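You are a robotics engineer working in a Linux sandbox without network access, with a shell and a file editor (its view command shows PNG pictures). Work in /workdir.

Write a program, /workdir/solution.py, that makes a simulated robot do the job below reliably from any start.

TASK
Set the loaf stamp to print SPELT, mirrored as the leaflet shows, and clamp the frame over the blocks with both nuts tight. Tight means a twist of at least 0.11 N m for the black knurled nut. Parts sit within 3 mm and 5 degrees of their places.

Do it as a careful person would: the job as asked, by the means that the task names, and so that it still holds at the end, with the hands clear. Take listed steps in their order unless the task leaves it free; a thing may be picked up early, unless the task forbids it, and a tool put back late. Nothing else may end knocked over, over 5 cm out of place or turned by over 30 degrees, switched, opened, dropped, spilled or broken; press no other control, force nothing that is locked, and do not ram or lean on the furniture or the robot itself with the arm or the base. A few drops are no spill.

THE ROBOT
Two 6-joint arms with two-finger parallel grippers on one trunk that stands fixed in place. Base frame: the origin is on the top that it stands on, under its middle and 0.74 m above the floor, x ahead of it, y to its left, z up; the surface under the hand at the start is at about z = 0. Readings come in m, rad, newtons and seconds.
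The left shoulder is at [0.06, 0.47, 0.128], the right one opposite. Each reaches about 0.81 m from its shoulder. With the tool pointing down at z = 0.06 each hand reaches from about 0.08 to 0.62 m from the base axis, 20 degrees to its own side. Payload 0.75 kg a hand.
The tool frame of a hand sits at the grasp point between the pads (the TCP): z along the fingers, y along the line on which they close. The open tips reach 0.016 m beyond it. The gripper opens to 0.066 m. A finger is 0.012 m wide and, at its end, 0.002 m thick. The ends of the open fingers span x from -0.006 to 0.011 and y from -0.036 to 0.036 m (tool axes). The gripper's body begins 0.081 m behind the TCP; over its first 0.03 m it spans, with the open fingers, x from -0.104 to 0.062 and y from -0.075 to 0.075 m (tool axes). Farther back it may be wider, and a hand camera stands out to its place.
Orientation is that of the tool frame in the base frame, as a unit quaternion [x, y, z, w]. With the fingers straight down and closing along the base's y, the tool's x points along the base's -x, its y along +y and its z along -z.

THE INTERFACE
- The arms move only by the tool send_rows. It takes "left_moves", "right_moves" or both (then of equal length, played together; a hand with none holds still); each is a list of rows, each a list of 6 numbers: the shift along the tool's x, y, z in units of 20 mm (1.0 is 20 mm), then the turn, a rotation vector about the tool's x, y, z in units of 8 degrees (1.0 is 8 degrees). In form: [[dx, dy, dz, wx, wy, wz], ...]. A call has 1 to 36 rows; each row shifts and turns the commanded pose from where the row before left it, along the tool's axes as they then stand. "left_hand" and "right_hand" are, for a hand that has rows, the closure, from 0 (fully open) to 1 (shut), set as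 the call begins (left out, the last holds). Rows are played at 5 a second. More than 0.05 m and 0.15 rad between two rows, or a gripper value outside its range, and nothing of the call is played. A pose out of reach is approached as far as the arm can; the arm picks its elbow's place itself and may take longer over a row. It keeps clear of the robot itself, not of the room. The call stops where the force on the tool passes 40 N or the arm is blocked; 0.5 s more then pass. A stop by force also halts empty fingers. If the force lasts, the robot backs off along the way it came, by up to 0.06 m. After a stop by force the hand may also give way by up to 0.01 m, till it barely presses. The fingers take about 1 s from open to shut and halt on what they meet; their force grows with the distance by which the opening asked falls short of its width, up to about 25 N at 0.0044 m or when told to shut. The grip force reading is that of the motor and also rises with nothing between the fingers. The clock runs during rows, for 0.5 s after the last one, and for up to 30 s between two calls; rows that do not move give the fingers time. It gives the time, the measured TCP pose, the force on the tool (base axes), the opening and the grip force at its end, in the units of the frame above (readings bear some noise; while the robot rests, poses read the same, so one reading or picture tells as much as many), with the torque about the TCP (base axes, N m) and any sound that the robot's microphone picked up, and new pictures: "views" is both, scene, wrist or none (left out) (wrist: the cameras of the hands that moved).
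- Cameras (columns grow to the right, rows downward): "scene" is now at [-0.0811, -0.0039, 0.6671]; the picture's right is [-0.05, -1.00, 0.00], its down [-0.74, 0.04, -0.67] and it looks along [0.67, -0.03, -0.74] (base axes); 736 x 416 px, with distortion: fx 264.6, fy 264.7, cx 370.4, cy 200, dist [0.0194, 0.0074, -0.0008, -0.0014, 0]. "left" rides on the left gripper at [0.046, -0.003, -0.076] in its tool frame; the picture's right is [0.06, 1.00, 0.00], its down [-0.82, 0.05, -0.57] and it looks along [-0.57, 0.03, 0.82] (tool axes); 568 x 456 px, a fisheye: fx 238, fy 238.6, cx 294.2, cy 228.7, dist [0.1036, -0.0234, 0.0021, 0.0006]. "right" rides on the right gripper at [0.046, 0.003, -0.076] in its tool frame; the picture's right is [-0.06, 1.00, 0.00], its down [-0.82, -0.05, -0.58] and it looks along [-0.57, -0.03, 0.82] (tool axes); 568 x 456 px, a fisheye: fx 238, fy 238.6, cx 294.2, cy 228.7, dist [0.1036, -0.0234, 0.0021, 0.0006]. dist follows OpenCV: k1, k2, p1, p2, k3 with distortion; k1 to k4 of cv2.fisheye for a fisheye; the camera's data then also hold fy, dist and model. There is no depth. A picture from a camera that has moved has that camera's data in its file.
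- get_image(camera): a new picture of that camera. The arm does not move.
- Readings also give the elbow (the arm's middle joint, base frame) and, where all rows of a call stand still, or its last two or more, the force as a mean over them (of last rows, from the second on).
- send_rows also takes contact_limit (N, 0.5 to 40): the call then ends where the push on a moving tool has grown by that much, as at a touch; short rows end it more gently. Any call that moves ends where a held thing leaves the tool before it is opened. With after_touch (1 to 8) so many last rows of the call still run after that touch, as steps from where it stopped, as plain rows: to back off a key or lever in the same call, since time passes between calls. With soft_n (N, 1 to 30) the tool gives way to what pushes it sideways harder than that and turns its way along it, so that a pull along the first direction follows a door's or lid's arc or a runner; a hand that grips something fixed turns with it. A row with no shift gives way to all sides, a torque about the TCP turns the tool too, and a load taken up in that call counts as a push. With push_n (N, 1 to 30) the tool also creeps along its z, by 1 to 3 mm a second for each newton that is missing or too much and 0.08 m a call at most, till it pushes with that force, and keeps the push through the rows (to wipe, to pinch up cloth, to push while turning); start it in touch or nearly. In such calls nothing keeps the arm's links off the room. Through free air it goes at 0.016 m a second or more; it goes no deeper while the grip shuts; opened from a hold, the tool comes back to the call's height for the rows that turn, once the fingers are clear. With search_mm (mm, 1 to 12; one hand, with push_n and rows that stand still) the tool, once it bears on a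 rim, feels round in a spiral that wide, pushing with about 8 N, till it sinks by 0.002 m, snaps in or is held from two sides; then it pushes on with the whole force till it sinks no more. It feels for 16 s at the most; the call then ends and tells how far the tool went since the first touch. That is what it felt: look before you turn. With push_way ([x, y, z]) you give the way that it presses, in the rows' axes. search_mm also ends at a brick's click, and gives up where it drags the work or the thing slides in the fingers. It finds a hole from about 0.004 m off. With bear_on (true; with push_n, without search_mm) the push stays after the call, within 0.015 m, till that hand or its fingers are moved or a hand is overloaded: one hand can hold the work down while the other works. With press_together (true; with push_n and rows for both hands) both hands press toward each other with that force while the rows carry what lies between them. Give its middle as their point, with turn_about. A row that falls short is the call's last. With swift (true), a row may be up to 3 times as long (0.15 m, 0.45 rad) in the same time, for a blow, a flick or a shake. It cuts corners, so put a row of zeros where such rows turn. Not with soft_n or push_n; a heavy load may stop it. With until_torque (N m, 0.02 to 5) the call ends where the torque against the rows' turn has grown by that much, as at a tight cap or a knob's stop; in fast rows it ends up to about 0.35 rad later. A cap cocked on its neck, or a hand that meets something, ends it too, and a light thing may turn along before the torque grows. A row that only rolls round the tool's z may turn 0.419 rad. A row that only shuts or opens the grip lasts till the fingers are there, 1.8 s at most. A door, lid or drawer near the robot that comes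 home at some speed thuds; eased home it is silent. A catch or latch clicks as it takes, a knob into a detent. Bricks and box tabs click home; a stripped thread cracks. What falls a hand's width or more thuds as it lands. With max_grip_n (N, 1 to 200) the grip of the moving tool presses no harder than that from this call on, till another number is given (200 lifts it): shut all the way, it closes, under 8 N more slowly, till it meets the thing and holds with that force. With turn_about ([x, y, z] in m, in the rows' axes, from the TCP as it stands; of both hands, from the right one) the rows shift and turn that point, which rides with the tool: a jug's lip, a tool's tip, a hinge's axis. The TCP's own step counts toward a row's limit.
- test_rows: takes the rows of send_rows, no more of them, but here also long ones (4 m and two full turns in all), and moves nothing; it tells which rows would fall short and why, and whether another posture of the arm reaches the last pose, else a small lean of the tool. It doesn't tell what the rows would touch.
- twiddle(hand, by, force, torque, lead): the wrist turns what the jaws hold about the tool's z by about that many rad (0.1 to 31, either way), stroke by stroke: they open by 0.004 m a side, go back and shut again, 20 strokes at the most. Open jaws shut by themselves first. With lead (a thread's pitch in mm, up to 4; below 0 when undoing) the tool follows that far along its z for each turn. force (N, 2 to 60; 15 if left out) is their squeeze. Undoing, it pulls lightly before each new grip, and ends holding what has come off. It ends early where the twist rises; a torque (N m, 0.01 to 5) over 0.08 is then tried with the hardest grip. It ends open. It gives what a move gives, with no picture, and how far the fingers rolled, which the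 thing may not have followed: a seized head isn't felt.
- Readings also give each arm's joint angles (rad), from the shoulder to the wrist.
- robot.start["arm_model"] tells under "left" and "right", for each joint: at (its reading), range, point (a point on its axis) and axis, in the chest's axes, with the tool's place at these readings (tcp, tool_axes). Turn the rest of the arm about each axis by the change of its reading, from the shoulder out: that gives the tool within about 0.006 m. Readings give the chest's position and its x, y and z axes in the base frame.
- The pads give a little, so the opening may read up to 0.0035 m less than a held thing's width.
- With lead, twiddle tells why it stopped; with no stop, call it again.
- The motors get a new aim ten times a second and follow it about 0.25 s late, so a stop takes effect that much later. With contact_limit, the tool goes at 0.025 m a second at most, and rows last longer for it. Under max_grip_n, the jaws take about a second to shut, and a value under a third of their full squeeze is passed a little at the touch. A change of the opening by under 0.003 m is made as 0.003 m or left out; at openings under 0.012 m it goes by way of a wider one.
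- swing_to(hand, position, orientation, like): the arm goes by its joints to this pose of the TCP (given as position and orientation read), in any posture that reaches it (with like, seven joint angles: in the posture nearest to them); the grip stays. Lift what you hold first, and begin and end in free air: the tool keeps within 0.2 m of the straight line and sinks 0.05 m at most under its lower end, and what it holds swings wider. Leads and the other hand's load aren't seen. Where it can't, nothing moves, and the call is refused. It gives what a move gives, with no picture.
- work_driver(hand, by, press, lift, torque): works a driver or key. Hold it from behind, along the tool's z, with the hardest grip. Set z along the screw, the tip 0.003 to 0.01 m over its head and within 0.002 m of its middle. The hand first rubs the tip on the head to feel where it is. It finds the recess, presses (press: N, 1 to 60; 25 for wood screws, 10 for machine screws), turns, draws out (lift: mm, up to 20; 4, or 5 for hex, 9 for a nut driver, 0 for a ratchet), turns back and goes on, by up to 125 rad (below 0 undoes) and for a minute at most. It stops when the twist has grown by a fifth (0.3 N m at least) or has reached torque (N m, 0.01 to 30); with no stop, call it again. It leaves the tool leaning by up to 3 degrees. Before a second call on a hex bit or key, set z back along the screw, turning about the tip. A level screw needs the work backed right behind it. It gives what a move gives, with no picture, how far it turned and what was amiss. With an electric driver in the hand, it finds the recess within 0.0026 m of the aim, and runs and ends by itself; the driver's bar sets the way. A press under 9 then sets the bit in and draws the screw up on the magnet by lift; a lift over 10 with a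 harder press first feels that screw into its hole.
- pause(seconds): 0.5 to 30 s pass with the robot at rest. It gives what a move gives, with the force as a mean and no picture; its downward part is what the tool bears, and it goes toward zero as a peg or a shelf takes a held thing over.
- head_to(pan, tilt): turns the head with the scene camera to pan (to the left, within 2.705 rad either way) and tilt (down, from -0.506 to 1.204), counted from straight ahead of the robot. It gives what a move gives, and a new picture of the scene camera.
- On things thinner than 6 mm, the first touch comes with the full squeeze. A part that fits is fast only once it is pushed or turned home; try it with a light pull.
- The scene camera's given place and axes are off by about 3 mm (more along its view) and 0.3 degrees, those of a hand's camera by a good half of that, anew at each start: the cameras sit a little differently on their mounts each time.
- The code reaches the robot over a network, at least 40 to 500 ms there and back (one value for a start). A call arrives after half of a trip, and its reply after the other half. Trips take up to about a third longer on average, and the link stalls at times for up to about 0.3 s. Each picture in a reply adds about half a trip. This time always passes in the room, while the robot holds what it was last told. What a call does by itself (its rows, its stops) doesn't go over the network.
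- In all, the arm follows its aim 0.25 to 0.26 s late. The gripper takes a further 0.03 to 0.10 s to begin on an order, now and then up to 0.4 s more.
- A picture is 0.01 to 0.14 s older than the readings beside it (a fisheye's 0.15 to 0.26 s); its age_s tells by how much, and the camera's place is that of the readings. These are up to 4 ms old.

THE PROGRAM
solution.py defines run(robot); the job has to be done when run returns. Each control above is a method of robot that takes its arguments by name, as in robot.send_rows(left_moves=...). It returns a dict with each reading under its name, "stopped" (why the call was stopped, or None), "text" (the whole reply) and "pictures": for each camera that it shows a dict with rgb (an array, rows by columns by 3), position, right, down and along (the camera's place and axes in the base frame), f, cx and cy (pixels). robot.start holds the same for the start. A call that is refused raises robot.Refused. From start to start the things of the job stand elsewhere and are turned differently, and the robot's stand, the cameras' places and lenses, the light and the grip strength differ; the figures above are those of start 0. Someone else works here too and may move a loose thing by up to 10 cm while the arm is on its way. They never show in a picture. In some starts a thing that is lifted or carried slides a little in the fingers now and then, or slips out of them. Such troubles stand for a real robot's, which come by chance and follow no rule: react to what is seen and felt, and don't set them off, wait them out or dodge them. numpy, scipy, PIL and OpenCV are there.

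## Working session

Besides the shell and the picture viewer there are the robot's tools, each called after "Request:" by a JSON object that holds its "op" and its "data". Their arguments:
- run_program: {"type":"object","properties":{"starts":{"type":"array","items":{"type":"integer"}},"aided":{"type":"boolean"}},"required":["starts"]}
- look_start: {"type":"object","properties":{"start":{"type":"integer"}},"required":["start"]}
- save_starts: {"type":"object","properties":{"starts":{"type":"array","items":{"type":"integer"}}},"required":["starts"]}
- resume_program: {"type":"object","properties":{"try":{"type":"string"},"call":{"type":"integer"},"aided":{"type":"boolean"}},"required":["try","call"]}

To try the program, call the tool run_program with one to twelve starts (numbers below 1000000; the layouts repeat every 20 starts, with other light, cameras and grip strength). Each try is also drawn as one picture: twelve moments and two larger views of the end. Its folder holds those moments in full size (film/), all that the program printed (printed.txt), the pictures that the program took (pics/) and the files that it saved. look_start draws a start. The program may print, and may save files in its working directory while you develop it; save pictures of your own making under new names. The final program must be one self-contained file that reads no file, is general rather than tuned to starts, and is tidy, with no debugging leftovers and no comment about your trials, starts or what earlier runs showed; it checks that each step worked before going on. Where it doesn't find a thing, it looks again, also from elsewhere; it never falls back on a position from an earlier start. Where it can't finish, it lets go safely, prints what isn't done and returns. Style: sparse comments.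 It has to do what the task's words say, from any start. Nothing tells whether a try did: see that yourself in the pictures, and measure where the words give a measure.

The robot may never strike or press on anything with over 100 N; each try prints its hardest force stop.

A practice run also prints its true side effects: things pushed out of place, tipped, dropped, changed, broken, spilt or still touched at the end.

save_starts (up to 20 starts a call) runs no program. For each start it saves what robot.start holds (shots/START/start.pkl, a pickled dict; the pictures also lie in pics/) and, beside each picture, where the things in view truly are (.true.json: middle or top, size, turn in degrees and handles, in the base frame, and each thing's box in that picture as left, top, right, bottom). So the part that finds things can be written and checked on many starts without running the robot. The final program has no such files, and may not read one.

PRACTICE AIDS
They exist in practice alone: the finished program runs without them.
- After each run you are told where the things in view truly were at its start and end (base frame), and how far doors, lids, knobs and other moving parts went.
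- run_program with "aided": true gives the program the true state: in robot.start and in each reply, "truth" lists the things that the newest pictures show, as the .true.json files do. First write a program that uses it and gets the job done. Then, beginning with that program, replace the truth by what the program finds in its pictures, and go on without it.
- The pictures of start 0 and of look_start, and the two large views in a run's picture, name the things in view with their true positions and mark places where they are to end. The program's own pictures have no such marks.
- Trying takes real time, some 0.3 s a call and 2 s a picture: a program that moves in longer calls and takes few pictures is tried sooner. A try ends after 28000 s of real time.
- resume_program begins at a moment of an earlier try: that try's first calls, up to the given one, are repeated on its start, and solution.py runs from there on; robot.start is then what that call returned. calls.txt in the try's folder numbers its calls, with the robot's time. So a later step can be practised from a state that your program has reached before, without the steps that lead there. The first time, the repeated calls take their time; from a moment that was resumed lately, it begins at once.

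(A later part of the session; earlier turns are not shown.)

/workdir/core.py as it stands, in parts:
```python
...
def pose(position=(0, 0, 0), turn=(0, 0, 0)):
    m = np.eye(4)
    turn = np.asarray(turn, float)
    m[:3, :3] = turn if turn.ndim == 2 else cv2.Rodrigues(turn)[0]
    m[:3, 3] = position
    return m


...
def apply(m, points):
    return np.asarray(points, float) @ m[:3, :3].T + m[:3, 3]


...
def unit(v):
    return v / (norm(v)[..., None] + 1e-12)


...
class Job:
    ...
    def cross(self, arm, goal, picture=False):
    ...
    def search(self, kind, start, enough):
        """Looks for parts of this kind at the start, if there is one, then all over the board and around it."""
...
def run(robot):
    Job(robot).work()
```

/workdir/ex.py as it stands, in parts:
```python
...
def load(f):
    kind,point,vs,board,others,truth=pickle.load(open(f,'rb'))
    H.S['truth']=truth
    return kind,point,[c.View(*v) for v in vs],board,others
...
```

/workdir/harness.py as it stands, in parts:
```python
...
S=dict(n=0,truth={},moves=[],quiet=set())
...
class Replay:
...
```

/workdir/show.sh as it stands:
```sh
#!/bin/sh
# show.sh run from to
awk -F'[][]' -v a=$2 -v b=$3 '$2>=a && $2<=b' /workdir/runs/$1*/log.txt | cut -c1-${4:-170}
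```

```bash
cd /workdir && for d in runs/02[678]_*; do echo $d; awk '/PLAN/{k=$3; n=0} /held/{n++; if(n==1) print k, $0}' $d/log.txt | python3 -c "
import sys,re
o=[]
for l in sys.stdin:
    m=re.search(r'held \S+\s+(?:like \S+ )?\[([^\]]*)\]\[([^\]]*)\]',l)
    v=[float(x) for x in m[1].split()]; r=[float(x) for x in m[2].split()]
    o.append('%s %.1f'%(l.split()[0][0],v[2])+(' (%.1f %.1f)'%(r[0],r[1]) if l[0]=='f' else ''))
print('   ',' | '.join(o))"; done
```

```text
runs/026_start0
    b -3.5 | b 0.8 | b -0.2 | b 0.4 | b -3.7 | b 0.3 | b -12.6 | f 0.6 (-0.5 0.1) | n -0.2 | n -0.1
runs/026_start11
    b 0.8 | b 0.6 | b 0.5 | b 0.6 | b 0.2 | b 0.4
runs/026_start13
    b -9.2 | b 1.1 | b -0.3 | b 0.7 | b 0.1 | b -1.9 | b 0.1 | f -1.2 (-0.6 -0.2)
runs/026_start15
    b 0.8 | b 0.8 | b 1.5 | b 1.9
runs/027_start11
    b 0.7 | b 0.5 | b 0.7 | b 0.9 | b -0.2 | b 0.8 | b 0.5 | f 1.0 (0.1 -0.0) | n 0.0 | n 0.0
runs/027_start13
    b 1.4 | b -4.6 | b -0.4 | b -1.3 | b -3.3 | b 1.9 | b 0.8 | f 0.5 (0.6 0.2) | n -0.1 | n 0.0
runs/027_start15
    b 0.4 | b 0.7 | b 1.0 | b -0.7 | b 0.3 | b -0.1 | b 2.1 | f -1.1 (1.0 -0.1) | n -0.1 | n -0.0
runs/028_start1
    b -0.0 | b -0.0 | b 0.2 | b 1.0 | b -3.2 | b -0.4 | b 0.6 | f -0.2 (0.3 -0.4) | n -0.1 | n 0.0
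runs/028_start12
    b -0.0 | b 0.8 | b 0.8 | b 0.9 | b 0.7 | b -0.0 | b 0.6 | f -2.8 (0.1 -0.1) | n -0.1 | n -0.1
runs/028_start14
    b -0.2 | b 0.1 | b -3.6 | b 0.6 | b 0.4 | b 1.6 | b -2.9 | f 0.4 (-0.8 0.2) | n -0.0 | n -0.1
runs/028_start16
runs/028_start2
    b -0.1 | b -0.0 | b 0.0 | b -0.0 | b -0.2 | b 0.3 | b -0.1 | f 0.4 (1.3 -0.2) | n -0.2 | n -0.1
runs/028_start3
runs/028_start4
    b 1.0 | b 0.5 | b -1.9 | b 1.3 | b 0.6 | b -1.1 | b 1.6 | f 1.2 (0.2 -0.1) | n -0.3 | n 0.0
runs/028_start8
    b 0.5 | b 0.1 | b -0.2 | b 0.2 | b 0.5 | b -1.1 | b -1.2 | f 0.9 (0.5 -0.2) | n -0.0 | n -0.1Traceback (most recent call last):
  File "<string>", line 6, in <module>
    v=[float(x) for x in m[1].split()]; r=[float(x) for x in m[2].split()]
                         ~^^^
TypeError: 'NoneType' object is not subscriptable
Traceback (most recent call last):
  File "<string>", line 6, in <module>
    v=[float(x) for x in m[1].split()]; r=[float(x) for x in m[2].split()]
                         ~^^^
TypeError: 'NoneType' object is not subscriptable
```

```bash
cd /workdir && for d in runs/028_start3 runs/028_start16 runs/021_start1 runs/023_start4; do echo $d; grep -E "\]   held|PLAN|PRINT" $d/log.txt | cut -c1-110 | head -40; done
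```

```text
runs/028_start3
[28] PLAN block ear at [398. 240.  12.] left turn 0 lean 0 cost 0.0 to [365. 151.  34.] final
[33]   held 0.87 like 0.76 [-0.2  0.1  0.3][-0.1 -0.6 -0.1] wheat-ear  d[ 0.2 -2.6  0.7] yaw 0.0 tilt 0.5/0
[34]   held 0.88 like 0.76 [ 0.1 -0.1 -0.2][-0.1  0.  -0. ] wheat-ear  d[-0.  -2.2 -0.3] yaw -0.1 tilt 0.2/0
[38] PLAN block ear at [ 321. -245.   12.] right turn 180 lean 0 cost 0.0 to [366. -16.  34.] final
[44]   held 0.85 like 0.77 [-0.1 -0.2  0.2][-0.1  1.2  0.1] wheat-ear  d[ 1.  -4.  -0.6] yaw -0.0 tilt 1.5/1
[46]   held 0.82 like 0.77 [0.  0.1 0.1][0.1 0.  0.1] wheat-ear  d[ 1.4 -3.5 -0.1] yaw 0.1 tilt 0.3/1
[50] PLAN block S at [ 422. -298.   12.] right turn 0 lean 10 cost 0.0 to [366.  10.  34.] final
[55]   held 0.89 like 0.83 [-0.8 -0.1  0.2][-0.5 -0.5 -0.1] letter-s b d[ 0.9 -3.8 -0.6] yaw 0.0 tilt 1.0/0
[57]   held 0.87 like 0.83 [ 0.9 -0.1 -0.4][-0.1 -0.8  0.3] letter-s b d[ 0.8 -2.9 -1.2] yaw 0.5 tilt 1.0/1
[64] PLAN block P at [309. 268.  12.] left turn 180 lean 0 cost 0.0 to [367.  40.  34.] final
[71]   held 0.89 like 0.79 [ 0.9 -0.1 -3.3][ 0.2 -1.8 -0.2] letter-p b d[ 0.3 -3.  -1. ] yaw -0.1 tilt 1.8/2
[73]   held 0.85 like 0.80 [-0.6 -0.  -0.4][-0.   0.6 -0. ] letter-p b d[-0.2 -2.  -0.5] yaw 0.1 tilt 0.6/0
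[79] PLAN block E at [440. 314.  12.] left turn 0 lean 0 cost 0.0 to [365.  68.  34.] final
[85]   held 0.87 like 0.79 [-0.4  0.   0.3][-0.2 -0.5 -0. ] letter-e b d[-0.2 -1.5  0.2] yaw 0.1 tilt 0.4/0
[86]   held 0.89 like 0.79 [ 0.1 -0.  -0. ][-0.  -0.2 -0.1] letter-e b d[ 0.3 -2.3  0.1] yaw -0.0 tilt 0.4/1
[94] PLAN block L at [ 313. -133.   12.] right turn 180 lean 0 cost 0.0 to [255.   7.  12.] RELAY
[105] PLAN block L at [255.   7.  12.] left turn 0 lean 0 cost 0.0 to [366.  96.  34.] final
[111]   held 0.86 like 0.76 [0.4 0.1 0.8][ 0.  -0.7  0.3] letter-l b d[ 0.  -1.8 -0.1] yaw 0.2 tilt 0.5/1
[112]   held 0.88 like 0.76 [ 0.1  0.1 -0. ][ 0.2 -0.1  0.1] letter-l b d[ 0.  -2.1 -0.5] yaw 0.3 tilt 0.1/1
[121] PLAN block T at [403. 362.  11.] left turn 0 lean 0 cost 0.0 to [366. 124.  34.] final
[126]   held 0.85 like 0.80 [-0.1  0.   0.7][-0.4 -0.8 -0.2] letter-t b d[ 0.3 -2.7  0.2] yaw -0.1 tilt 0.9/1
[127]   held 0.85 like 0.79 [ 0.1 -0.  -0.3][-0.1  0.  -0.1] letter-t b d[ 0.8 -2.6 -0.1] yaw 0.0 tilt 0.5/1
[132] PLAN frame None at [490. 135.  11.] left turn 0 lean 0 cost 0.0 to [365.  68.  44.] final
[143] PRINT the left arm stopped: stopped in row 5 (left hand): the held thing left the tool; the commanded po
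[143] PRINT the frame slipped from the fingers
[149] PLAN frame None at [491. 136.  11.] left turn 180 lean 0 cost 0.0 to [365.  68.  44.] final
[155]   held 0.88  [ 0.1 -0.1  0.7][ 0.9 -0.1 -0. ] keeper fra d[-0.1 -1.8  0.1] yaw 0.2 tilt 0.6/1
[159]   held 0.93  [-0.1 -0.   0.3][ 0.2  0.2 -0.1] keeper fra d[-0.8 -3.1 -1.3] yaw 0.4 tilt 0.2/1
[164] PLAN nut None at [ 367. -188.   12.] right turn 90 lean 0 cost 0.0 to [366. -50.  52.] final
[170]   held 0.88  [ 0.  -0.4 -0. ][-0.2  0.1 -0. ] black knur d[ 1.2 -3.1 -0.9] yaw 66.1 tilt 0.1/0
[271] PLAN nut None at [ 523. -276.   12.] right turn 180 lean 0 cost 0.0 to [255.   7.  12.] RELAY
[279] PLAN nut None at [255.   7.  12.] left turn 0 lean 0 cost 0.0 to [367. 182.  52.] final
[286]   held 0.67  [ 0.6 -0.  -0. ][ 0.3 -0.1  0. ] black knur d[-0.1 -2.1  0.1] yaw 10.6 tilt 0.2/0
[381] PRINT The stamp is set and clamped.
runs/028_start16
[29] PLAN block ear at [524. 407.  13.] left turn 0 lean 0 cost 0.0 to [367. 207.  34.] final
[36]   held 0.84 like 0.78 [-0.6  0.1  0.8][-0.3 -0.6 -0.1] wheat-ear  d[2.4 3.  0.4] yaw -0.1 tilt 0.8/1
[37]   held 0.85 like 0.78 [ 0. -0. -0.][-0.  -0.  -0.1] wheat-ear  d[1.8 2.8 0.6] yaw -0.1 tilt 0.0/1
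[42] PLAN block ear at [ 311. -142.   11.] right turn 180 lean 10 cost 0.0 to [367.  39.  34.] final
[48]   held 0.83 like 0.82 [-0.8 -0.5 -3.9][-0.   1.5 -0.2] wheat-ear  d[ 1.1  1.8 -0.5] yaw -0.2 tilt 1.5/1
[50]   held 0.82 like 0.81 [-0.  -0.1  0.2][-0.1  0.2  0.1] wheat-ear  d[ 1.7  2.1 -0. ] yaw -0.0 tilt 0.2/1
[55] PLAN block S at [ 367. -242.   10.] right turn 0 lean 20 cost 0.0 to [367.  67.  34.] final
[61]   held 0.85 like 0.90 [-0.8  0.4 -0.1][-0.3  0.  -0. ] letter-s b d[ 1.   2.  -0.8] yaw -0.0 tilt 0.4/0
[63]   held 0.83 like 0.91 [ 0.3 -0.   0. ][-0.  -0.4 -0.1] letter-s b d[ 1.4  2.3 -0.4] yaw -0.1 tilt 0.7/1
[70] PLAN block P at [312. 323.  11.] left turn 180 lean 0 cost 0.0 to [366.  95.  34.] final
[76]   held 0.89 like 0.81 [-0.5 -0.1  0.7][ 0.4  0.4 -0. ] letter-p b d[1.7 2.1 0.5] yaw -0.3 tilt 0.7/0
[77]   held 0.85 like 0.81 [ 0.  -0.1  0. ][-0.1  0.  -0. ] letter-p b d[1.3 2.4 0.9] yaw -0.2 tilt 0.1/0
[80]   held 0.88 like 0.82 [-0.6  0.2  0.8][0.8 1.2 0.4] letter-p b d[1.7 2.5 0.5] yaw -0.0 tilt 1.4/1
[82]   held 0.84 like 0.82 [0.1 0.  0.2][ 0.1 -0.  -0.1] letter-p b d[1.1 2.4 0.5] yaw -0.3 tilt 0.3/0
[87] PLAN block E at [493. 283.  12.] left turn 0 lean 0 cost 0.0 to [367. 123.  34.] final
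[92]   held 0.90 like 0.81 [0.5 0.2 0.6][-0.1 -0.9  0.1] letter-e b d[1.8 2.7 0.2] yaw 0.0 tilt 0.9/1
[93]   held 0.88 like 0.82 [0. 0. 0.][ 0.1 -0.1 -0. ] letter-e b d[2.8 2.6 0.3] yaw -0.1 tilt 0.2/1
[96] PLAN block L at [328. -48.  12.] left turn 0 lean 10 cost 0.0 to [368. 151.  34.] final
[102]   held 0.89 like 0.72 [0.2 0.3 0.8][ 0.3 -1.6  0.1] letter-l b d[2.2 2.7 0.9] yaw 0.1 tilt 1.9/0
[104]   held 0.87 like 0.72 [ 0.1  0.1 -0.1][ 0.1 -0.   0.1] letter-l b d[2.7 3.5 0.7] yaw -0.1 tilt 0.1/2
[108] PLAN block T at [395. 422.  11.] left turn 0 lean 0 cost 0.0 to [367. 180.  34.] final
[113]   held 0.82 like 0.82 [0.6 0.2 0.9][-0.2 -1.1 -0.2] letter-t b d[1.6 3.2 0.6] yaw -0.3 tilt 1.0/1
[115]   held 0.86 like 0.82 [ 0.2 -0.   0. ][-0.1 -0.4  0. ] letter-t b d[2.5 2.9 1. ] yaw -0.1 tilt 0.6/1
[120] PLAN frame None at [488.  93.  12.] left turn 180 lean 0 cost 1.5 to [368. 123.  44.] final
[126] PRINT the left arm stopped: stopped in row 5 (left hand): the held thing left the tool; the commanded po
[126] PRINT the frame slipped from the fingers
[132] PLAN frame None at [487.  95.  12.] left turn 0 lean 0 cost 0.0 to [368. 123.  44.] final
[141] PRINT the fingers missed the frame
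[150] PLAN frame None at [466. 166.  12.] left turn 0 lean 0 cost 0.0 to [368. 122.  44.] final
[155]   held 0.78  [-0.1  0.1  1.3][0.4 0.  0. ] keeper fra d[2.3 2.6 1. ] yaw -0.0 tilt 0.5/0
[157]   held 0.84  [-0.2  0.2 -0.2][-0.1 -0.2 -0.1] keeper fra d[1.9 2.8 0.6] yaw 0.0 tilt 0.1/0
[161] PLAN nut None at [ 452. -172.   12.] right turn 0 lean 0 cost 0.0 to [256.   2.  12.] RELAY
[174] PLAN nut None at [256.   2.  12.] left turn 270 lean 0 cost 0.0 to [368.   6.  52.] final
[183]   held 0.71  [ 0.3 -0.1 -0.1][-0.1  0.1 -0. ] black knur d[2.2 2.6 0.9] yaw 61.7 tilt 0.2/0
[191]   held 0.72  [-0.   0.1 -0.1][-0.1  0.1 -0. ] black knur d[ 1.5  3.  -0. ] yaw 61.8 tilt 0.2/1
[196]   held 0.68  [ 0.1  0.  -0. ][0.1 0.  0. ] black knur d[2.1 3.  0.2] yaw 61.8 tilt 0.1/4
[207]   held 0.68  [-0.1  0.  -0. ][ 0.   0.1 -0. ] black knur d[ 2.1  2.7 -0.2] yaw 61.9 tilt 0.2/4
[300] PLAN nut None at [ 510. -140.   12.] right turn 90 lean 0 cost 0.0 to [256.   2.  12.] RELAY
[309] PLAN nut None at [256.   2.  12.] left turn 270 lean 0 cost 0.0 to [368. 239.  52.] final
[316]   held 0.52  [ 0.3  0.1 -0. ][-0.1 -0.  -0. ] black knur d[2.5 3.5 1.1] yaw -38.2 tilt 0.1/0
runs/021_start1
[22] PLAN block ear at [450. 238.  11.] left turn 0 lean 0 cost 0.0 to [373. 150.  34.] final
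[29]   held 0.87 like 0.78 [-0.4  0.  -2.1][-0.  -0.2  0.1] wheat-ear  d[ 6.7 -3.5  0. ] yaw 0.0 tilt 0.2/1
[31]   held 0.85 like 0.79 [ 0.1  0.  -0.1][ 0.1  0.  -0. ] wheat-ear  d[ 7.6 -3.4  0.1] yaw 0.0 tilt 0.4/1
[34] PLAN block ear at [ 329. -243.   12.] right turn 180 lean 0 cost 0.0 to [373. -18.  34.] final
[40]   held 0.80 like 0.77 [ 1.  -0.4 -3.3][ 0.2 -1.3  0.1] wheat-ear  d[ 7.7 -4.8  0.2] yaw 0.2 tilt 1.3/2
[42]   held 0.79 like 0.79 [-0.1 -0.  -0.2][-0.1 -0.2  0. ] wheat-ear  d[ 7.6 -4.4 -0.3] yaw 0.3 tilt 0.1/1
[48]   held 0.80 like 0.79 [ 0.  -0.   0.1][-0.  0.  0.] wheat-ear  d[ 7.  -4.3 -0.1] yaw 0.2 tilt 0.0/1
[49]   held 0.77 like 0.79 [0.1 0.  0.2][ 0.1  0.1 -0. ] wheat-ear  d[ 7.4 -4.6  0.1] yaw 0.4 tilt 0.4/1
[55] PLAN block S at [ 442. -242.   11.] right turn 0 lean 10 cost 1.0 to [373.  10.  34.] final
[63]   held 0.89 like 0.83 [-0.3  0.3 -3.4][-0.5  0.  -0.2] letter-s b d[ 7.1 -4.  -1.1] yaw 0.2 tilt 0.6/1
[64]   held 0.90 like 0.82 [ 0.7 -0.1 -0.2][-0.1 -0.8  0.2] letter-s b d[ 7.1 -4.3 -0.8] yaw 0.3 tilt 1.2/1
[71] PLAN block P at [335. 272.  11.] left turn 180 lean 0 cost 0.0 to [373.  38.  34.] final
[73] PRINT the block is not where it was
[75] PLAN block P at [267. 246.  12.] left turn 180 lean 0 cost 0.0 to [373.  38.  34.] final
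[83]   held 0.87 like 0.81 [ 1.  -0.  -2.6][ 0.  -1.7  0. ] letter-p b d[ 8.2 -3.7 -0.3] yaw 0.1 tilt 1.5/2
[85]   held 0.83 like 0.82 [-0.4 -0.2 -0.2][-0.4  0.4  0. ] letter-p b d[ 8.5 -3.7 -0.5] yaw -0.0 tilt 0.8/1
[94] PLAN block E at [386. 385.  12.] left turn 0 lean 0 cost 0.0 to [373.  66.  34.] final
[99]   held 0.89 like 0.81 [-0.   0.3 -2.2][ 0.6 -0.2  0.1] letter-e b d[ 7.8 -3.5  0.9] yaw 0.2 tilt 0.7/1
[101]   held 0.88 like 0.82 [ 0.1  0.1 -0.1][0.2 0.  0.1] letter-e b d[ 7.7 -3.4  0.1] yaw 0.5 tilt 0.1/1
[105] PLAN block L at [ 335. -143.   11.] right turn 0 lean 0 cost 0.0 to [241.   2.  12.] RELAY
[115] PLAN block L at [241.   2.  12.] left turn 0 lean 0 cost 0.0 to [373.  95.  34.] final
[122]   held 0.91 like 0.76 [0.2 0.1 1.2][ 0.3 -1.1  0.1] letter-l b d[ 7.6 -3.5  0.5] yaw -0.1 tilt 1.2/0
[124]   held 0.89 like 0.78 [ 0.1  0.  -0.1][ 0.1 -0.   0. ] letter-l b d[ 7.6 -2.8  0.3] yaw 0.0 tilt 0.0/1
[129] PLAN block T at [544. 273.  11.] left turn 0 lean 0 cost 0.0 to [372. 122.  34.] final
[135]   held 0.86 like 0.81 [-1.3  0.1 -2.9][0.  0.4 0. ] letter-t b d[ 7.5 -2.8  1.1] yaw 0.1 tilt 0.5/2
[136]   held 0.87 like 0.81 [ 0.1  0.  -0.3][-0.   0.1 -0. ] letter-t b d[ 7.7 -3.5  0.7] yaw 0.3 tilt 0.6/1
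[145] PLAN frame None at [488.  70.  12.] left turn 180 lean 10 cost 1.0 to [373.  67.  44.] final
[150] PRINT the left arm stopped: stopped in row 16 (left hand): the held thing left the tool; the commanded p
[150] PRINT the frame slipped from the fingers
[155] PLAN frame None at [168. 368.  12.] left turn 0 lean 0 cost 0.0 to [373.  67.  44.] final
[157] PRINT the left arm stopped: out of reach
[163] PLAN frame None at [168. 368.  12.] left turn 0 lean 0 cost 0.0 to [374.  66.  44.] final
[165] PRINT the left arm stopped: out of reach
[168] PLAN frame None at [168. 368.  12.] left turn 0 lean 0 cost 0.0 to [374.  66.  44.] final
[169] PRINT the left arm stopped: out of reach
[172] PLAN frame None at [168. 368.  12.] left turn 0 lean 0 cost 0.0 to [374.  66.  44.] final
[173] PRINT the left arm stopped: out of reach
[179] PLAN frame None at [168. 368.  12.] left turn 0 lean 0 cost 0.0 to [374.  65.  44.] final
[181] PRINT the left arm stopped: out of reach
[184] PLAN frame None at [168. 368.  12.] left turn 0 lean 0 cost 0.0 to [374.  65.  44.] final
runs/023_start4
[22] PLAN block ear at [495. 356.  10.] left turn 0 lean 0 cost 0.0 to [368. 155.  34.] final
[24] PRINT the block is not where it was
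[24] PLAN block ear at [445. 400.  10.] left turn 0 lean 0 cost 0.0 to [368. 155.  34.] final
[30]   held 0.90 like 0.76 [-0.1 -0.3  1.1][-0.3 -0.4  0.1] wheat-ear  d[3.4 1.1 0.2] yaw 0.3 tilt 0.6/0
[32]   held 0.85 like 0.76 [ 0.  -0.   0.1][-0.  -0.1 -0. ] wheat-ear  d[ 3.3  1.  -0.1] yaw -0.1 tilt 0.7/0
[36] PLAN block ear at [ 311. -256.   11.] right turn 180 lean 0 cost 0.0 to [368. -13.  34.] final
[42]   held 0.81 like 0.75 [ 1.4 -0.7  0.7][ 0.4  0.2 -0.1] wheat-ear  d[ 2.7 -0.6 -0.2] yaw -0.1 tilt 0.6/0
[43]   held 0.84 like 0.73 [-0.  -0.1  0.2][-0.1  0.3  0.2] wheat-ear  d[ 2.5  0.  -0.4] yaw 0.2 tilt 0.4/1
[52] PLAN block S at [ 420. -177.   10.] right turn 0 lean 10 cost 1.0 to [368.  14.  34.] final
[61]   held 0.85 like 0.82 [0.4 0.6 1.7][-0.8 -0.7 -0. ] letter-s b d[ 3.7 -0.2 -0.7] yaw 0.3 tilt 1.5/0
[64]   held 0.85 like 0.80 [ 0.5 -0.   0.1][-0.1 -0.9  0.3] letter-s b d[ 3.1  0.7 -0.8] yaw 0.5 tilt 1.4/1
[69] PLAN block P at [312. 271.  12.] left turn 180 lean 0 cost 0.0 to [368.  42.  34.] final
[75]   held 0.89 like 0.78 [0.3 0.2 1.3][-0.1  0.  -0.1] letter-p b d[ 3.9  0.3 -0.3] yaw 0.4 tilt 0.0/0
[77]   held 0.86 like 0.78 [0.4 0.  0.3][ 0.1 -0.3 -0.1] letter-p b d[ 4.7 -0.2 -0.1] yaw 0.0 tilt 0.5/0
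[85] PLAN block E at [383. 251.  11.] left turn 0 lean 0 cost 0.0 to [369.  71.  34.] final
[92]   held 0.88 like 0.79 [-0.3 -0.2  0.3][-0.  -0.9 -0.1] letter-e b d[3.7 1.8 0.1] yaw 0.0 tilt 0.9/0
[93]   held 0.85 like 0.80 [ 0.  -0.  -0.1][-0.  -0.  -0.1] letter-e b d[3.3 0.9 0.6] yaw 0.1 tilt 0.6/0
[96] PLAN block L at [ 328. -199.   12.] right turn 0 lean 0 cost 0.0 to [258.  -9.  12.] RELAY
[106] PLAN block L at [258.  -9.  12.] left turn 0 lean 0 cost 0.0 to [369.  99.  34.] final
[113]   held 0.84 like 0.76 [-0.8 -0.1  1.9][ 0.4 -1.2  0.2] letter-l b d[3.8 2.  0.3] yaw 0.3 tilt 1.2/0
[117]   held 0.84 like 0.76 [ 0.1  0.  -0.1][ 0.1 -0.1 -0. ] letter-l b d[3.1 1.2 0.3] yaw -0.1 tilt 0.6/1
[124] PLAN block T at [379. 371.  11.] left turn 0 lean 0 cost 0.0 to [368. 127.  34.] final
[130]   held 0.84 like 0.79 [ 0.  -0.2  1.6][-0.  -0.7  0. ] letter-t b d[3.9 1.1 0.3] yaw 0.2 tilt 0.7/0
[131]   held 0.83 like 0.81 [ 0.  -0.1 -1.6][ 0.1 -0.3 -0.1] letter-t b d[2.8 1.  0.3] yaw 0.2 tilt 0.8/0
[140] PLAN frame None at [489.  43.  12.] left turn 180 lean 15 cost 1.5 to [368.  71.  44.] final
[149]   held 0.68  [ 1.1  0.3 -3.1][0.3 0.2 0.1] keeper fra d[3.  1.5 0.5] yaw -0.0 tilt 0.7/1
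[151]   held 0.82  [ 0.6 -0.1 -0.2][-0.4  0.3 -0.2] keeper fra d[3.8 2.1 0.2] yaw 0.0 tilt 0.6/0
[157]   held 0.71  [-0.5  0.2  0.3][ 0.2 -1.9  0.1] keeper fra d[3.7 1.6 0.7] yaw 0.3 tilt 1.9/2
[159]   held 0.78  [ 0.4 -0.1  0.1][-0.3  0.  -0. ] keeper fra d[3.1 1.3 0.5] yaw 0.4 tilt 0.3/0
[160] PRINT the left arm stopped: stopped in row 5 (left hand): the held thing left the tool; the commanded po
[160] PRINT the frame slipped from the fingers
[167] PRINT the frame is not in sight
[171] PRINT the frame is not in sight
[174] PRINT the frame is not in sight
[177] PRINT the frame is not in sight
[180] PLAN frame None at [163. 359.  12.] left turn 0 lean 25 cost 2.5 to [369.  70.  44.] final
[181] PRINT the frame is not where it was
[187] PRINT the frame is not in sight
[189] PRINT there is no way to bring the frame to its place
[189] PRINT Not done: the frame, the first nut, the second nut
```

```bash
cd /workdir && ./show.sh 028_start16 161 215 150 | grep -v stroke; echo; ./show.sh 028_start8 132 190 150 | grep -v stroke
```

```text
[161]   stock 0.95 669 [ 0.6 -0.5  0. ][-0.2 -0.  -0. ] walnut sta d[2.3 2.6 0. ] yaw -0.2 tilt 0.2/0
[161]   see frame None 1.00  True keeper fra d[2.5 3.5 0.4] yaw -0.0 tilt 0.2/0
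[161]   SEATED frame [-0.8  0.1  0.4][ 0.1 -0.2  0.1]
[161] checkpoint 2
[161] PLAN nut None at [ 452. -172.   12.] right turn 0 lean 0 cost 0.0 to [256.   2.  12.] RELAY
[163]   see nut None 0.99  True black knur d[ 0.1  2.4 -0.5] yaw 62.0 tilt 0.0/0
[170]   grip w 25.8 miss [0.4 0.5 0.9]
[174] PLAN nut None at [256.   2.  12.] left turn 270 lean 0 cost 0.0 to [368.   6.  52.] final
[176]   see nut None 0.98  True black knur d[ 1.8  3.1 -0.5] yaw 61.9 tilt 0.0/0
[182]   grip w 25.8 miss [-0.2 -0.2 -0.8]
[183]   held 0.71  [ 0.3 -0.1 -0.1][-0.1  0.1 -0. ] black knur d[2.2 2.6 0.9] yaw 61.7 tilt 0.2/0
[183]   stock 0.94 229 [-0.  -0.1  0.9][-0. -0. -0.] walnut sta d[2.7 3.2 0.9] yaw -0.2 tilt 0.0/0
[188]   hover [-0.3 -0.2 15.5][-0.1  0.  -0.2] F [-0.1, 1.6, -1.7]
[189]   hover [ 0.6 -0.5  9.9][-0.4 -0.3 -0.1] F [5.9, -10.3, 10.7]
[191]   held 0.72  [-0.   0.1 -0.1][-0.1  0.1 -0. ] black knur d[ 1.5  3.  -0. ] yaw 61.8 tilt 0.2/1
[191]   stock 0.96 227 [ 0.3 -0.   0.2][-0.1 -0.  -0. ] walnut sta d[2.7 2.9 0.2] yaw -0.2 tilt 0.1/0
[193]   hover [-0.5 -0.1 15.3][-0.1  0.1 -0.1] F [-7.4, 10.6, -3.7]
[194]   hover [ 0.6 -0.6 10.1][-0.6 -0.4 -0. ] F [5.1, -9.9, 10.0]
[196]   held 0.68  [ 0.1  0.  -0. ][0.1 0.  0. ] black knur d[2.1 3.  0.2] yaw 61.8 tilt 0.1/4
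[196]   stock 0.95 230 [-0.  -0.1  0.3][-0.1 -0.   0.1] walnut sta d[2.6 3.  0.3] yaw -0.1 tilt 0.1/0
[204]   hover [ 0.2 -2.2 15.6][-0.2 -0.1 -0. ] F [7.7, -12.5, 2.7]
[205]   hover [ 0.4 -1.3 10.4][-0.4 -0.3  0. ] F [5.5, -8.5, 9.8]
[207]   held 0.68  [-0.1  0.  -0. ][ 0.   0.1 -0. ] black knur d[ 2.1  2.7 -0.2] yaw 61.9 tilt 0.2/4
[207]   stock 1.00 167 [-0.1  0.  -1. ][-0.1  0.1  0.1] walnut sta d[ 2.6  3.  -1. ] yaw -0.0 tilt 0.2/0
[210]   hover [ 0.3  0.8 13.8][-0.1 -0.  -0.1] F [8.4, -12.7, 1.7]
[211]   hover [0.  0.6 7.2][-0.3 -0.2 -0. ] F [3.5, -7.5, 4.2]
[214]   stock 0.83 262 [1.1 0.5 2.2][ 0.  -0.4 -0.1] walnut sta d[3.1 1.9 2.2] yaw -0.1 tilt 0.4/0
[214]   stock 0.90 254 [0.  0.  2.2][ 0.  -0.4 -0. ] walnut sta d[3.1 1.9 2.2] yaw -0.2 tilt 0.4/0
[214]   see nut None 0.40  False black knur d[ 0.9 -1.  -2.5] yaw -83.2 tilt 0.4/0
[214]   SEATED ('nut', 1) None
[215]   stock 0.88 551 [-0.7 -0.8 -0.4][ 0.1 -0.1  0.2] walnut sta d[ 2.3  2.7 -0.4] yaw 0.1 tilt 0.2/0
[215]   see nut None 0.80  True black knur d[ 5.7  2.9 -5.7] yaw -82.9 tilt 0.2/0
[215]   SEATED ('nut', 1) [4.4 1.2 0. ][ 0. -0.  0.]

[132]   stock 0.97 657 [ 0.5 -0.2 -0.3][-0.1 -0.3  0.1] walnut sta d[ 3.2  6.5 -0.3] yaw -0.0 tilt 0.3/0
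[132]   see frame None 1.00  True keeper fra d[3.4 7.3 0.4] yaw 0.1 tilt 0.4/0
[132]   SEATED frame [0.2 0.2 0.6][ 0.  -0.2  0.1]
[132] checkpoint 2
[132] PLAN nut None at [500. -83.  12.] right turn 90 lean 15 cost 0.0 to [257.   6.  12.] RELAY
[134]   see nut None 0.95  True black knur d[ 4.1  6.  -0.5] yaw -4.0 tilt 0.0/0
[137]   grip w 25.9 miss [-0.5 -0.2  1.6]
[141] PLAN nut None at [257.   6.  12.] left turn 270 lean 0 cost 0.0 to [368.  10.  52.] final
[143]   see nut None 1.00  True black knur d[ 3.3  5.7 -0.5] yaw -4.1 tilt 0.0/0
[146]   grip w 25.9 miss [-0.2 -0.2  1.3]
[147]   held 0.66  [-0.   0.2 -0. ][-0.1  0.3 -0. ] black knur d[ 3.7  7.  -0.9] yaw -4.1 tilt 0.6/0
[147]   stock 0.87 254 [ 0.8  0.9 -0.7][-0.1 -0.1  0.1] walnut sta d[ 4.3  6.2 -0.7] yaw 0.1 tilt 0.1/0
[151]   hover [ 0.4 -0.1 14. ][-0.1  0.   0. ] F [4.3, -7.6, 0.5]
[152]   hover [-0.1  0.5 10.5][-0.2 -0.   0. ] F [-5.6, 7.2, 0.0]
[154]   held 0.71  [-0.1  0.   0. ][-0.1  0.4 -0. ] black knur d[ 4.2  6.7 -1.3] yaw -4.1 tilt 0.3/0
[154]   stock 0.99 169 [-0.2 -0.4 -1.1][-0.1 -0.  -0.1] walnut sta d[ 3.9  6.5 -1.1] yaw -0.0 tilt 0.1/0
[159]   hover [-0.1 -0.6 15.1][-0.   0.1 -0.1] F [-7.0, 8.4, -3.8]
[160]   hover [ 0.7  0.3 11.4][-0.5 -0.6 -0.1] F [-6.5, 9.9, -1.2]
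[162]   held 0.72  [-0.  0.  0.][-0.1  0.3  0. ] black knur d[ 4.   6.4 -0.5] yaw -3.8 tilt 0.2/1
[162]   stock 0.96 234 [-0.   0.2 -0.4][-0.1 -0.   0. ] walnut sta d[ 4.1  6.5 -0.4] yaw 0.0 tilt 0.1/0
[169]   hover [-0.2 -1.3 15.7][-0.1  0.1  0. ] F [0.5, -1.5, -1.2]
[170]   hover [ 0.1 -0.6 10.2][-0.2 -0.2  0.1] F [3.5, -3.3, 8.0]
[172]   held 0.68  [0.  0.1 0. ][0.1 0.2 0. ] black knur d[ 3.9  6.5 -1. ] yaw -5.0 tilt 0.3/3
[172]   stock 0.98 169 [-0.4 -0.3 -2.1][-0.1  0.  -0. ] walnut sta d[ 3.8  6.9 -2.1] yaw -0.0 tilt 0.1/0
[176]   hover [-0.2  1.  15.3][0. 0. 0.] F [-5.3, 8.3, -4.1]
[177]   hover [0.4 0.8 7.1][-0.5 -0.3  0. ] F [-1.6, 0.9, 1.9]
[180]   stock 0.94 263 [ 0.2  0.3 -0.9][-0.  -0.1  0. ] walnut sta d[ 4.1  6.7 -0.9] yaw 0.0 tilt 0.1/0
[180]   stock 0.94 264 [-0.   0.  -0.9][-0.  -0.1 -0. ] walnut sta d[ 4.1  6.7 -0.9] yaw 0.0 tilt 0.1/0
[180]   see nut None 0.42  False black knur d[ 3.5  3.7 -6.2] yaw 30.0 tilt 0.1/0
[180]   SEATED ('nut', 1) None
[181]   stock 0.88 477 [ 0.1  0.5 -0.5][ 0.2  0.  -0. ] walnut sta d[ 4.5  6.6 -0.5] yaw -0.0 tilt 0.2/0
[181]   see nut None 0.78  True black knur d[ 9.3  6.5 -6. ] yaw 30.0 tilt 0.2/0
[181]   SEATED ('nut', 1) [4.8 1.  0. ][-0. -0.  0.]
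[182]   stock 0.95 735 [ 0.3 -0.3 -0.2][ 0.  -0.1  0. ] walnut sta d[ 3.7  6.4 -0.2] yaw 0.1 tilt 0.1/0
[182]   see nut None 0.96  True black knur d[ 5.2  5.7 -5.5] yaw 30.1 tilt 0.1/0
[182]   SEATED ('nut', 1) [1.3 0.3 0. ][0. 0. 0.]
```

```bash
cd /workdir && cat > nb.py <<'EOF'
import sys,glob,os,pickle
import numpy as np
import harness as H, core as c
old=c.dbg; rows=[]
def dbg(what,*a):
    if what=='hover':
        job,arm,tool=a
        k=arm.held.kind
        d=c.apply(arm.tool(),arm.held.pose[:3,3])-c.apply(tool,arm.held.pose[:3,3])
        x=c.unit(tool[:3,0]*[1,1,0]); y=np.cross(x,c.EZ)
        rows.append((H.S['n'],k,arm.hand,d@x*1e3,d@y*1e3,d[2]*1e3,float(x@job.stock.pose[:3,0]),float((tool[:3,3]-job.stock.pose[:3,3])@job.stock.pose[:3,0]),arm.grip.lean))
    if what in('learn','move','hover','stock','held','see','stray','examined','side','checkpoint'): return
c.dbg=dbg
r=H.Replay(os.path.abspath(sys.argv[1])+'/rec.pkl'); os.chdir('/workdir/replay')
try: c.run(r)
except SystemExit as e: print(e)
pickle.dump(rows,open('/tmp/nb_%s.pkl'%os.path.basename(sys.argv[1]),'wb'))
EOF
ls -d runs/027_* runs/028_* | OMP_NUM_THREADS=1 xargs -P2 -n1 python3 nb.py > /tmp/nb.out 2>&1; sort /tmp/nb.out | uniq -c
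python3 - <<'EOF'
import pickle,glob
for f in sorted(glob.glob('/tmp/nb_*.pkl')):
    R=[r for r in pickle.load(open(f,'rb')) if r[1]=='nut']
    print(f[8:-4],' | '.join('%s%+d%+d (%.1f %.1f)>(%.1f %.1f z%.1f)'%(a[2][0],round(a[6]),round(a[7]/.117),a[3],a[4],b[3],b[4],b[5]) for a,b in zip(R[::2],R[1::2])))
EOF
```

```text
     11 The stamp is set and clamped.
      1 the block is not where it was
      1 the fingers missed the frame
      2 the frame slipped from the fingers
      2 the left arm stopped: stopped in row 5 (left hand): the held thing left the tool; the commanded pose is now the measured one
      2 the nut is not where it was
027_start11 r+1+1 (-0.5 0.3)>(-1.0 -0.1 z5.3) | l-1-1 (-0.0 -0.3)>(-0.1 -0.3 z6.2)
027_start13 r+1+1 (0.9 0.8)>(-0.6 0.5 z6.3) | l-1-1 (-0.2 0.5)>(-0.4 -0.4 z5.6)
027_start15 r+1+1 (0.3 0.5)>(-1.0 0.2 z5.3) | l-1-1 (-0.0 -0.0)>(-0.8 0.1 z7.1)
028_start1 r+1+1 (-0.4 0.3)>(-1.4 -0.3 z5.5) | l-1-1 (0.3 0.1)>(-0.7 -1.4 z5.3)
028_start12 l+1+1 (-0.1 -0.0)>(0.2 -0.5 z7.4) | r-1-1 (0.1 0.5)>(-1.5 -0.2 z6.7)
028_start14 l+1+1 (0.5 -0.2)>(-1.2 0.2 z6.4) | l+1-1 (-0.0 -0.2)>(0.0 0.5 z10.8) | l+1-1 (0.1 0.2)>(1.2 0.3 z7.1)
028_start16 l-1+1 (-0.2 -0.3)>(-0.5 0.6 z9.9) | l-1+1 (-0.1 -0.5)>(-0.6 0.6 z10.1) | l-1+1 (-2.2 0.2)>(-1.3 0.4 z10.4) | l-1+1 (0.8 0.3)>(0.6 0.0 z7.2) | l-1-1 (0.5 -0.2)>(-1.1 -0.2 z6.3)
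028_start2 r+1+1 (0.1 -0.2)>(-0.7 0.3 z6.5) | l-1-1 (0.1 0.5)>(-1.9 0.3 z5.9)
028_start3 r+1+1 (-0.0 -0.9)>(-0.6 1.8 z5.5) | l-1-1 (0.0 0.6)>(-0.3 -0.2 z6.4)
028_start4 r+1+1 (-0.4 -0.1)>(-2.1 -1.1 z11.2) | r+1+1 (0.3 0.4)>(-0.4 0.2 z8.8) | r+1+1 (1.8 0.0)>(-0.0 0.8 z7.2) | l-1-1 (-0.1 0.6)>(-1.0 -0.2 z4.9)
028_start8 l-1+1 (-0.1 0.4)>(0.5 -0.1 z10.5) | l-1+1 (-0.6 -0.1)>(0.3 0.8 z11.4) | l-1+1 (-1.3 -0.2)>(-0.6 0.1 z10.2) | l-1+1 (1.0 -0.2)>(0.8 0.4 z7.1) | l-1-1 (0.3 -0.4)>(-0.1 -0.2 z6.1)
```

```bash
cd /workdir && rm -rf replay/ov; OMP_NUM_THREADS=1 python3 harness.py runs/028_start16 ov | tail -1; ls replay/ov | grep -E "^(183|191|316|214)"; python3 -c "
import pickle
st,log=pickle.load(open('runs/028_start16/rec.pkl','rb'))
print(st['arm_model']['left']['range'])
import cv2,numpy as np
ims=[cv2.imread('replay/ov/%s.jpg'%n)[100:800,200:950] for n in ('183_held','183_stock','316_held','316_stock')]
cv2.imwrite('/tmp/m.png',np.vstack([np.hstack(ims[:2]),np.hstack(ims[2:])]))
"
```

```text
calls 397 t 1130.0 cpu 65 10:29 9:42 8:55 7:70 6:87 5:96 4:108 3:119 2:161 1:300 0:396
183_held.jpg
183_stock.jpg
191_held.jpg
191_stock.jpg
214_see.jpg
214_stock.jpg
316_held.jpg
316_stock.jpg
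[[-3.05433, 3.05433], [-1.81514, 1.22173], [0.0, 0.0], [0.03491, 3.10669], [-3.05433, 3.05433], [-1.8326, 2.19911], [-3.05433, 3.05433]]
```

View /tmp/m.png

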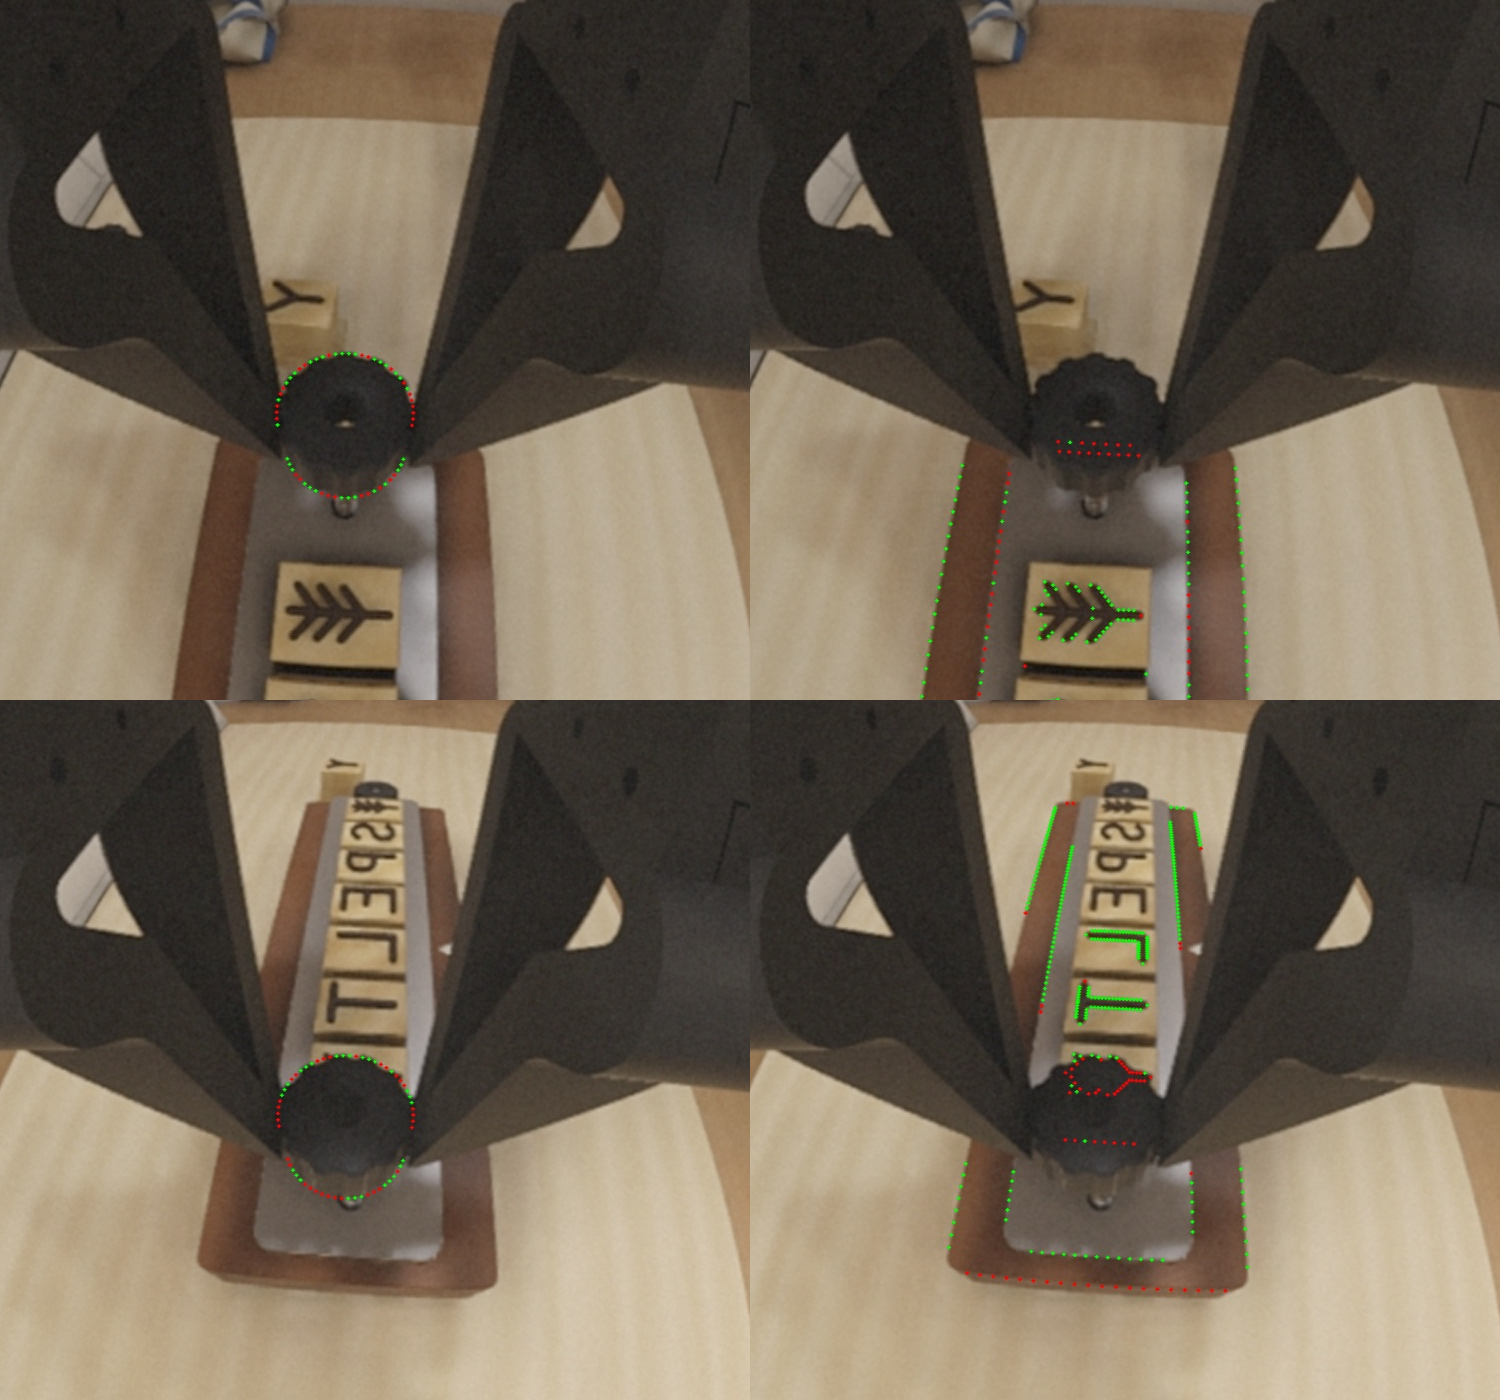

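```bash
cd /workdir && python3 - <<'EOF'
import pickle,glob,numpy as np
np.set_printoptions(precision=2,suppress=True,linewidth=200)
for d in sorted(glob.glob('runs/02[78]*')):
    st,log=pickle.load(open(d+'/rec.pkl','rb'))
    T={}
    for n,k,r in log[-8:]:
        if isinstance(r,dict) and r.get('truth'):
            for nm in {t['name'] for t in r['truth']}: T[nm]=[t for t in r['truth'] if t['name']==nm]
    s=T['walnut stamp stock'][0]; a=np.radians(s['yaw']); R=np.array([[np.cos(a),np.sin(a),0],[-np.sin(a),np.cos(a),0],[0,0,1]])
    out=[]
    for nm in ('black knurled nut','keeper frame','wheat-ear block','letter-e block'):
        for t in T.get(nm,[]): out.append((R@(np.array(t['centre'])-s['centre'])*1e3))
    print(d[5:],*out)
print(s)
EOF
```

```text
027_start11 [-116.    0.   20.] [116.   1.  20.] [ 1.  1. 10.] [-84.   0.  15.] [84.  1. 15.] [ 0.  1. 14.]
027_start13 [-116.    0.   20.] [116.  -1.  20.] [ 0.  0. 10.] [-84.   0.  15.] [83. -0. 15.] [ 0.  0. 14.]
027_start15 [116.  -1.  20.] [-116.    1.   20.] [ 1. -0. 10.] [-84.   1.  15.] [84. -1. 15.] [ 0.  0. 14.]
028_start1 [-116.    1.   20.] [116.  -0.  20.] [-1.  1. 10.] [-84.   1.  15.] [83. -0. 15.] [ 0.  1. 14.]
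028_start12 [-116.07    0.05   20.  ] [116.07  -0.05  20.  ] [ 1.03  0.96 10.  ] [83.05  0.1  15.  ] [-84.05  -0.07  15.  ] [ 0.  0. 14.]
028_start14 [-115.52    1.08   20.  ] [115.62  -0.09  20.  ] [-0.99  0.1  10.  ] [83.49  0.27 15.  ] [-83.38   0.72  15.  ] [ 0.  0. 14.]
028_start16 [-116.    0.   20.] [116.  -1.  20.] [ 0.  0. 10.] [-84.   0.  15.] [84. -1. 15.] [ 1. -0. 14.]
028_start2 [116.  -1.  20.] [-116.    1.   20.] [-1.  0. 10.] [-84.   0.  15.] [83. -0. 15.] [ 0.  0. 14.]
028_start3 [116.  -1.  20.] [-116.    0.   20.] [ 1. -0. 10.] [-83.   0.  15.] [84. -0. 15.] [ 1. -0. 14.]
028_start4 [-116.    1.   20.] [116.  -0.  20.] [-1.  1. 10.] [-84.   1.  15.] [83. -0. 15.] [-1.  0. 14.]
028_start8 [116.  -0.  20.] [-116.    0.   20.] [ 0.  0. 10.] [-84.   0.  15.] [83. -1. 15.] [ 0.  0. 14.]
{'name': 'walnut stamp stock', 'centre': [0.366, 0.12, 0.038], 'size': [0.28, 0.09, 0.052], 'yaw': -90.0, 'tilt': 0, 'foot_top_z': [0.012, 0.064]}
```

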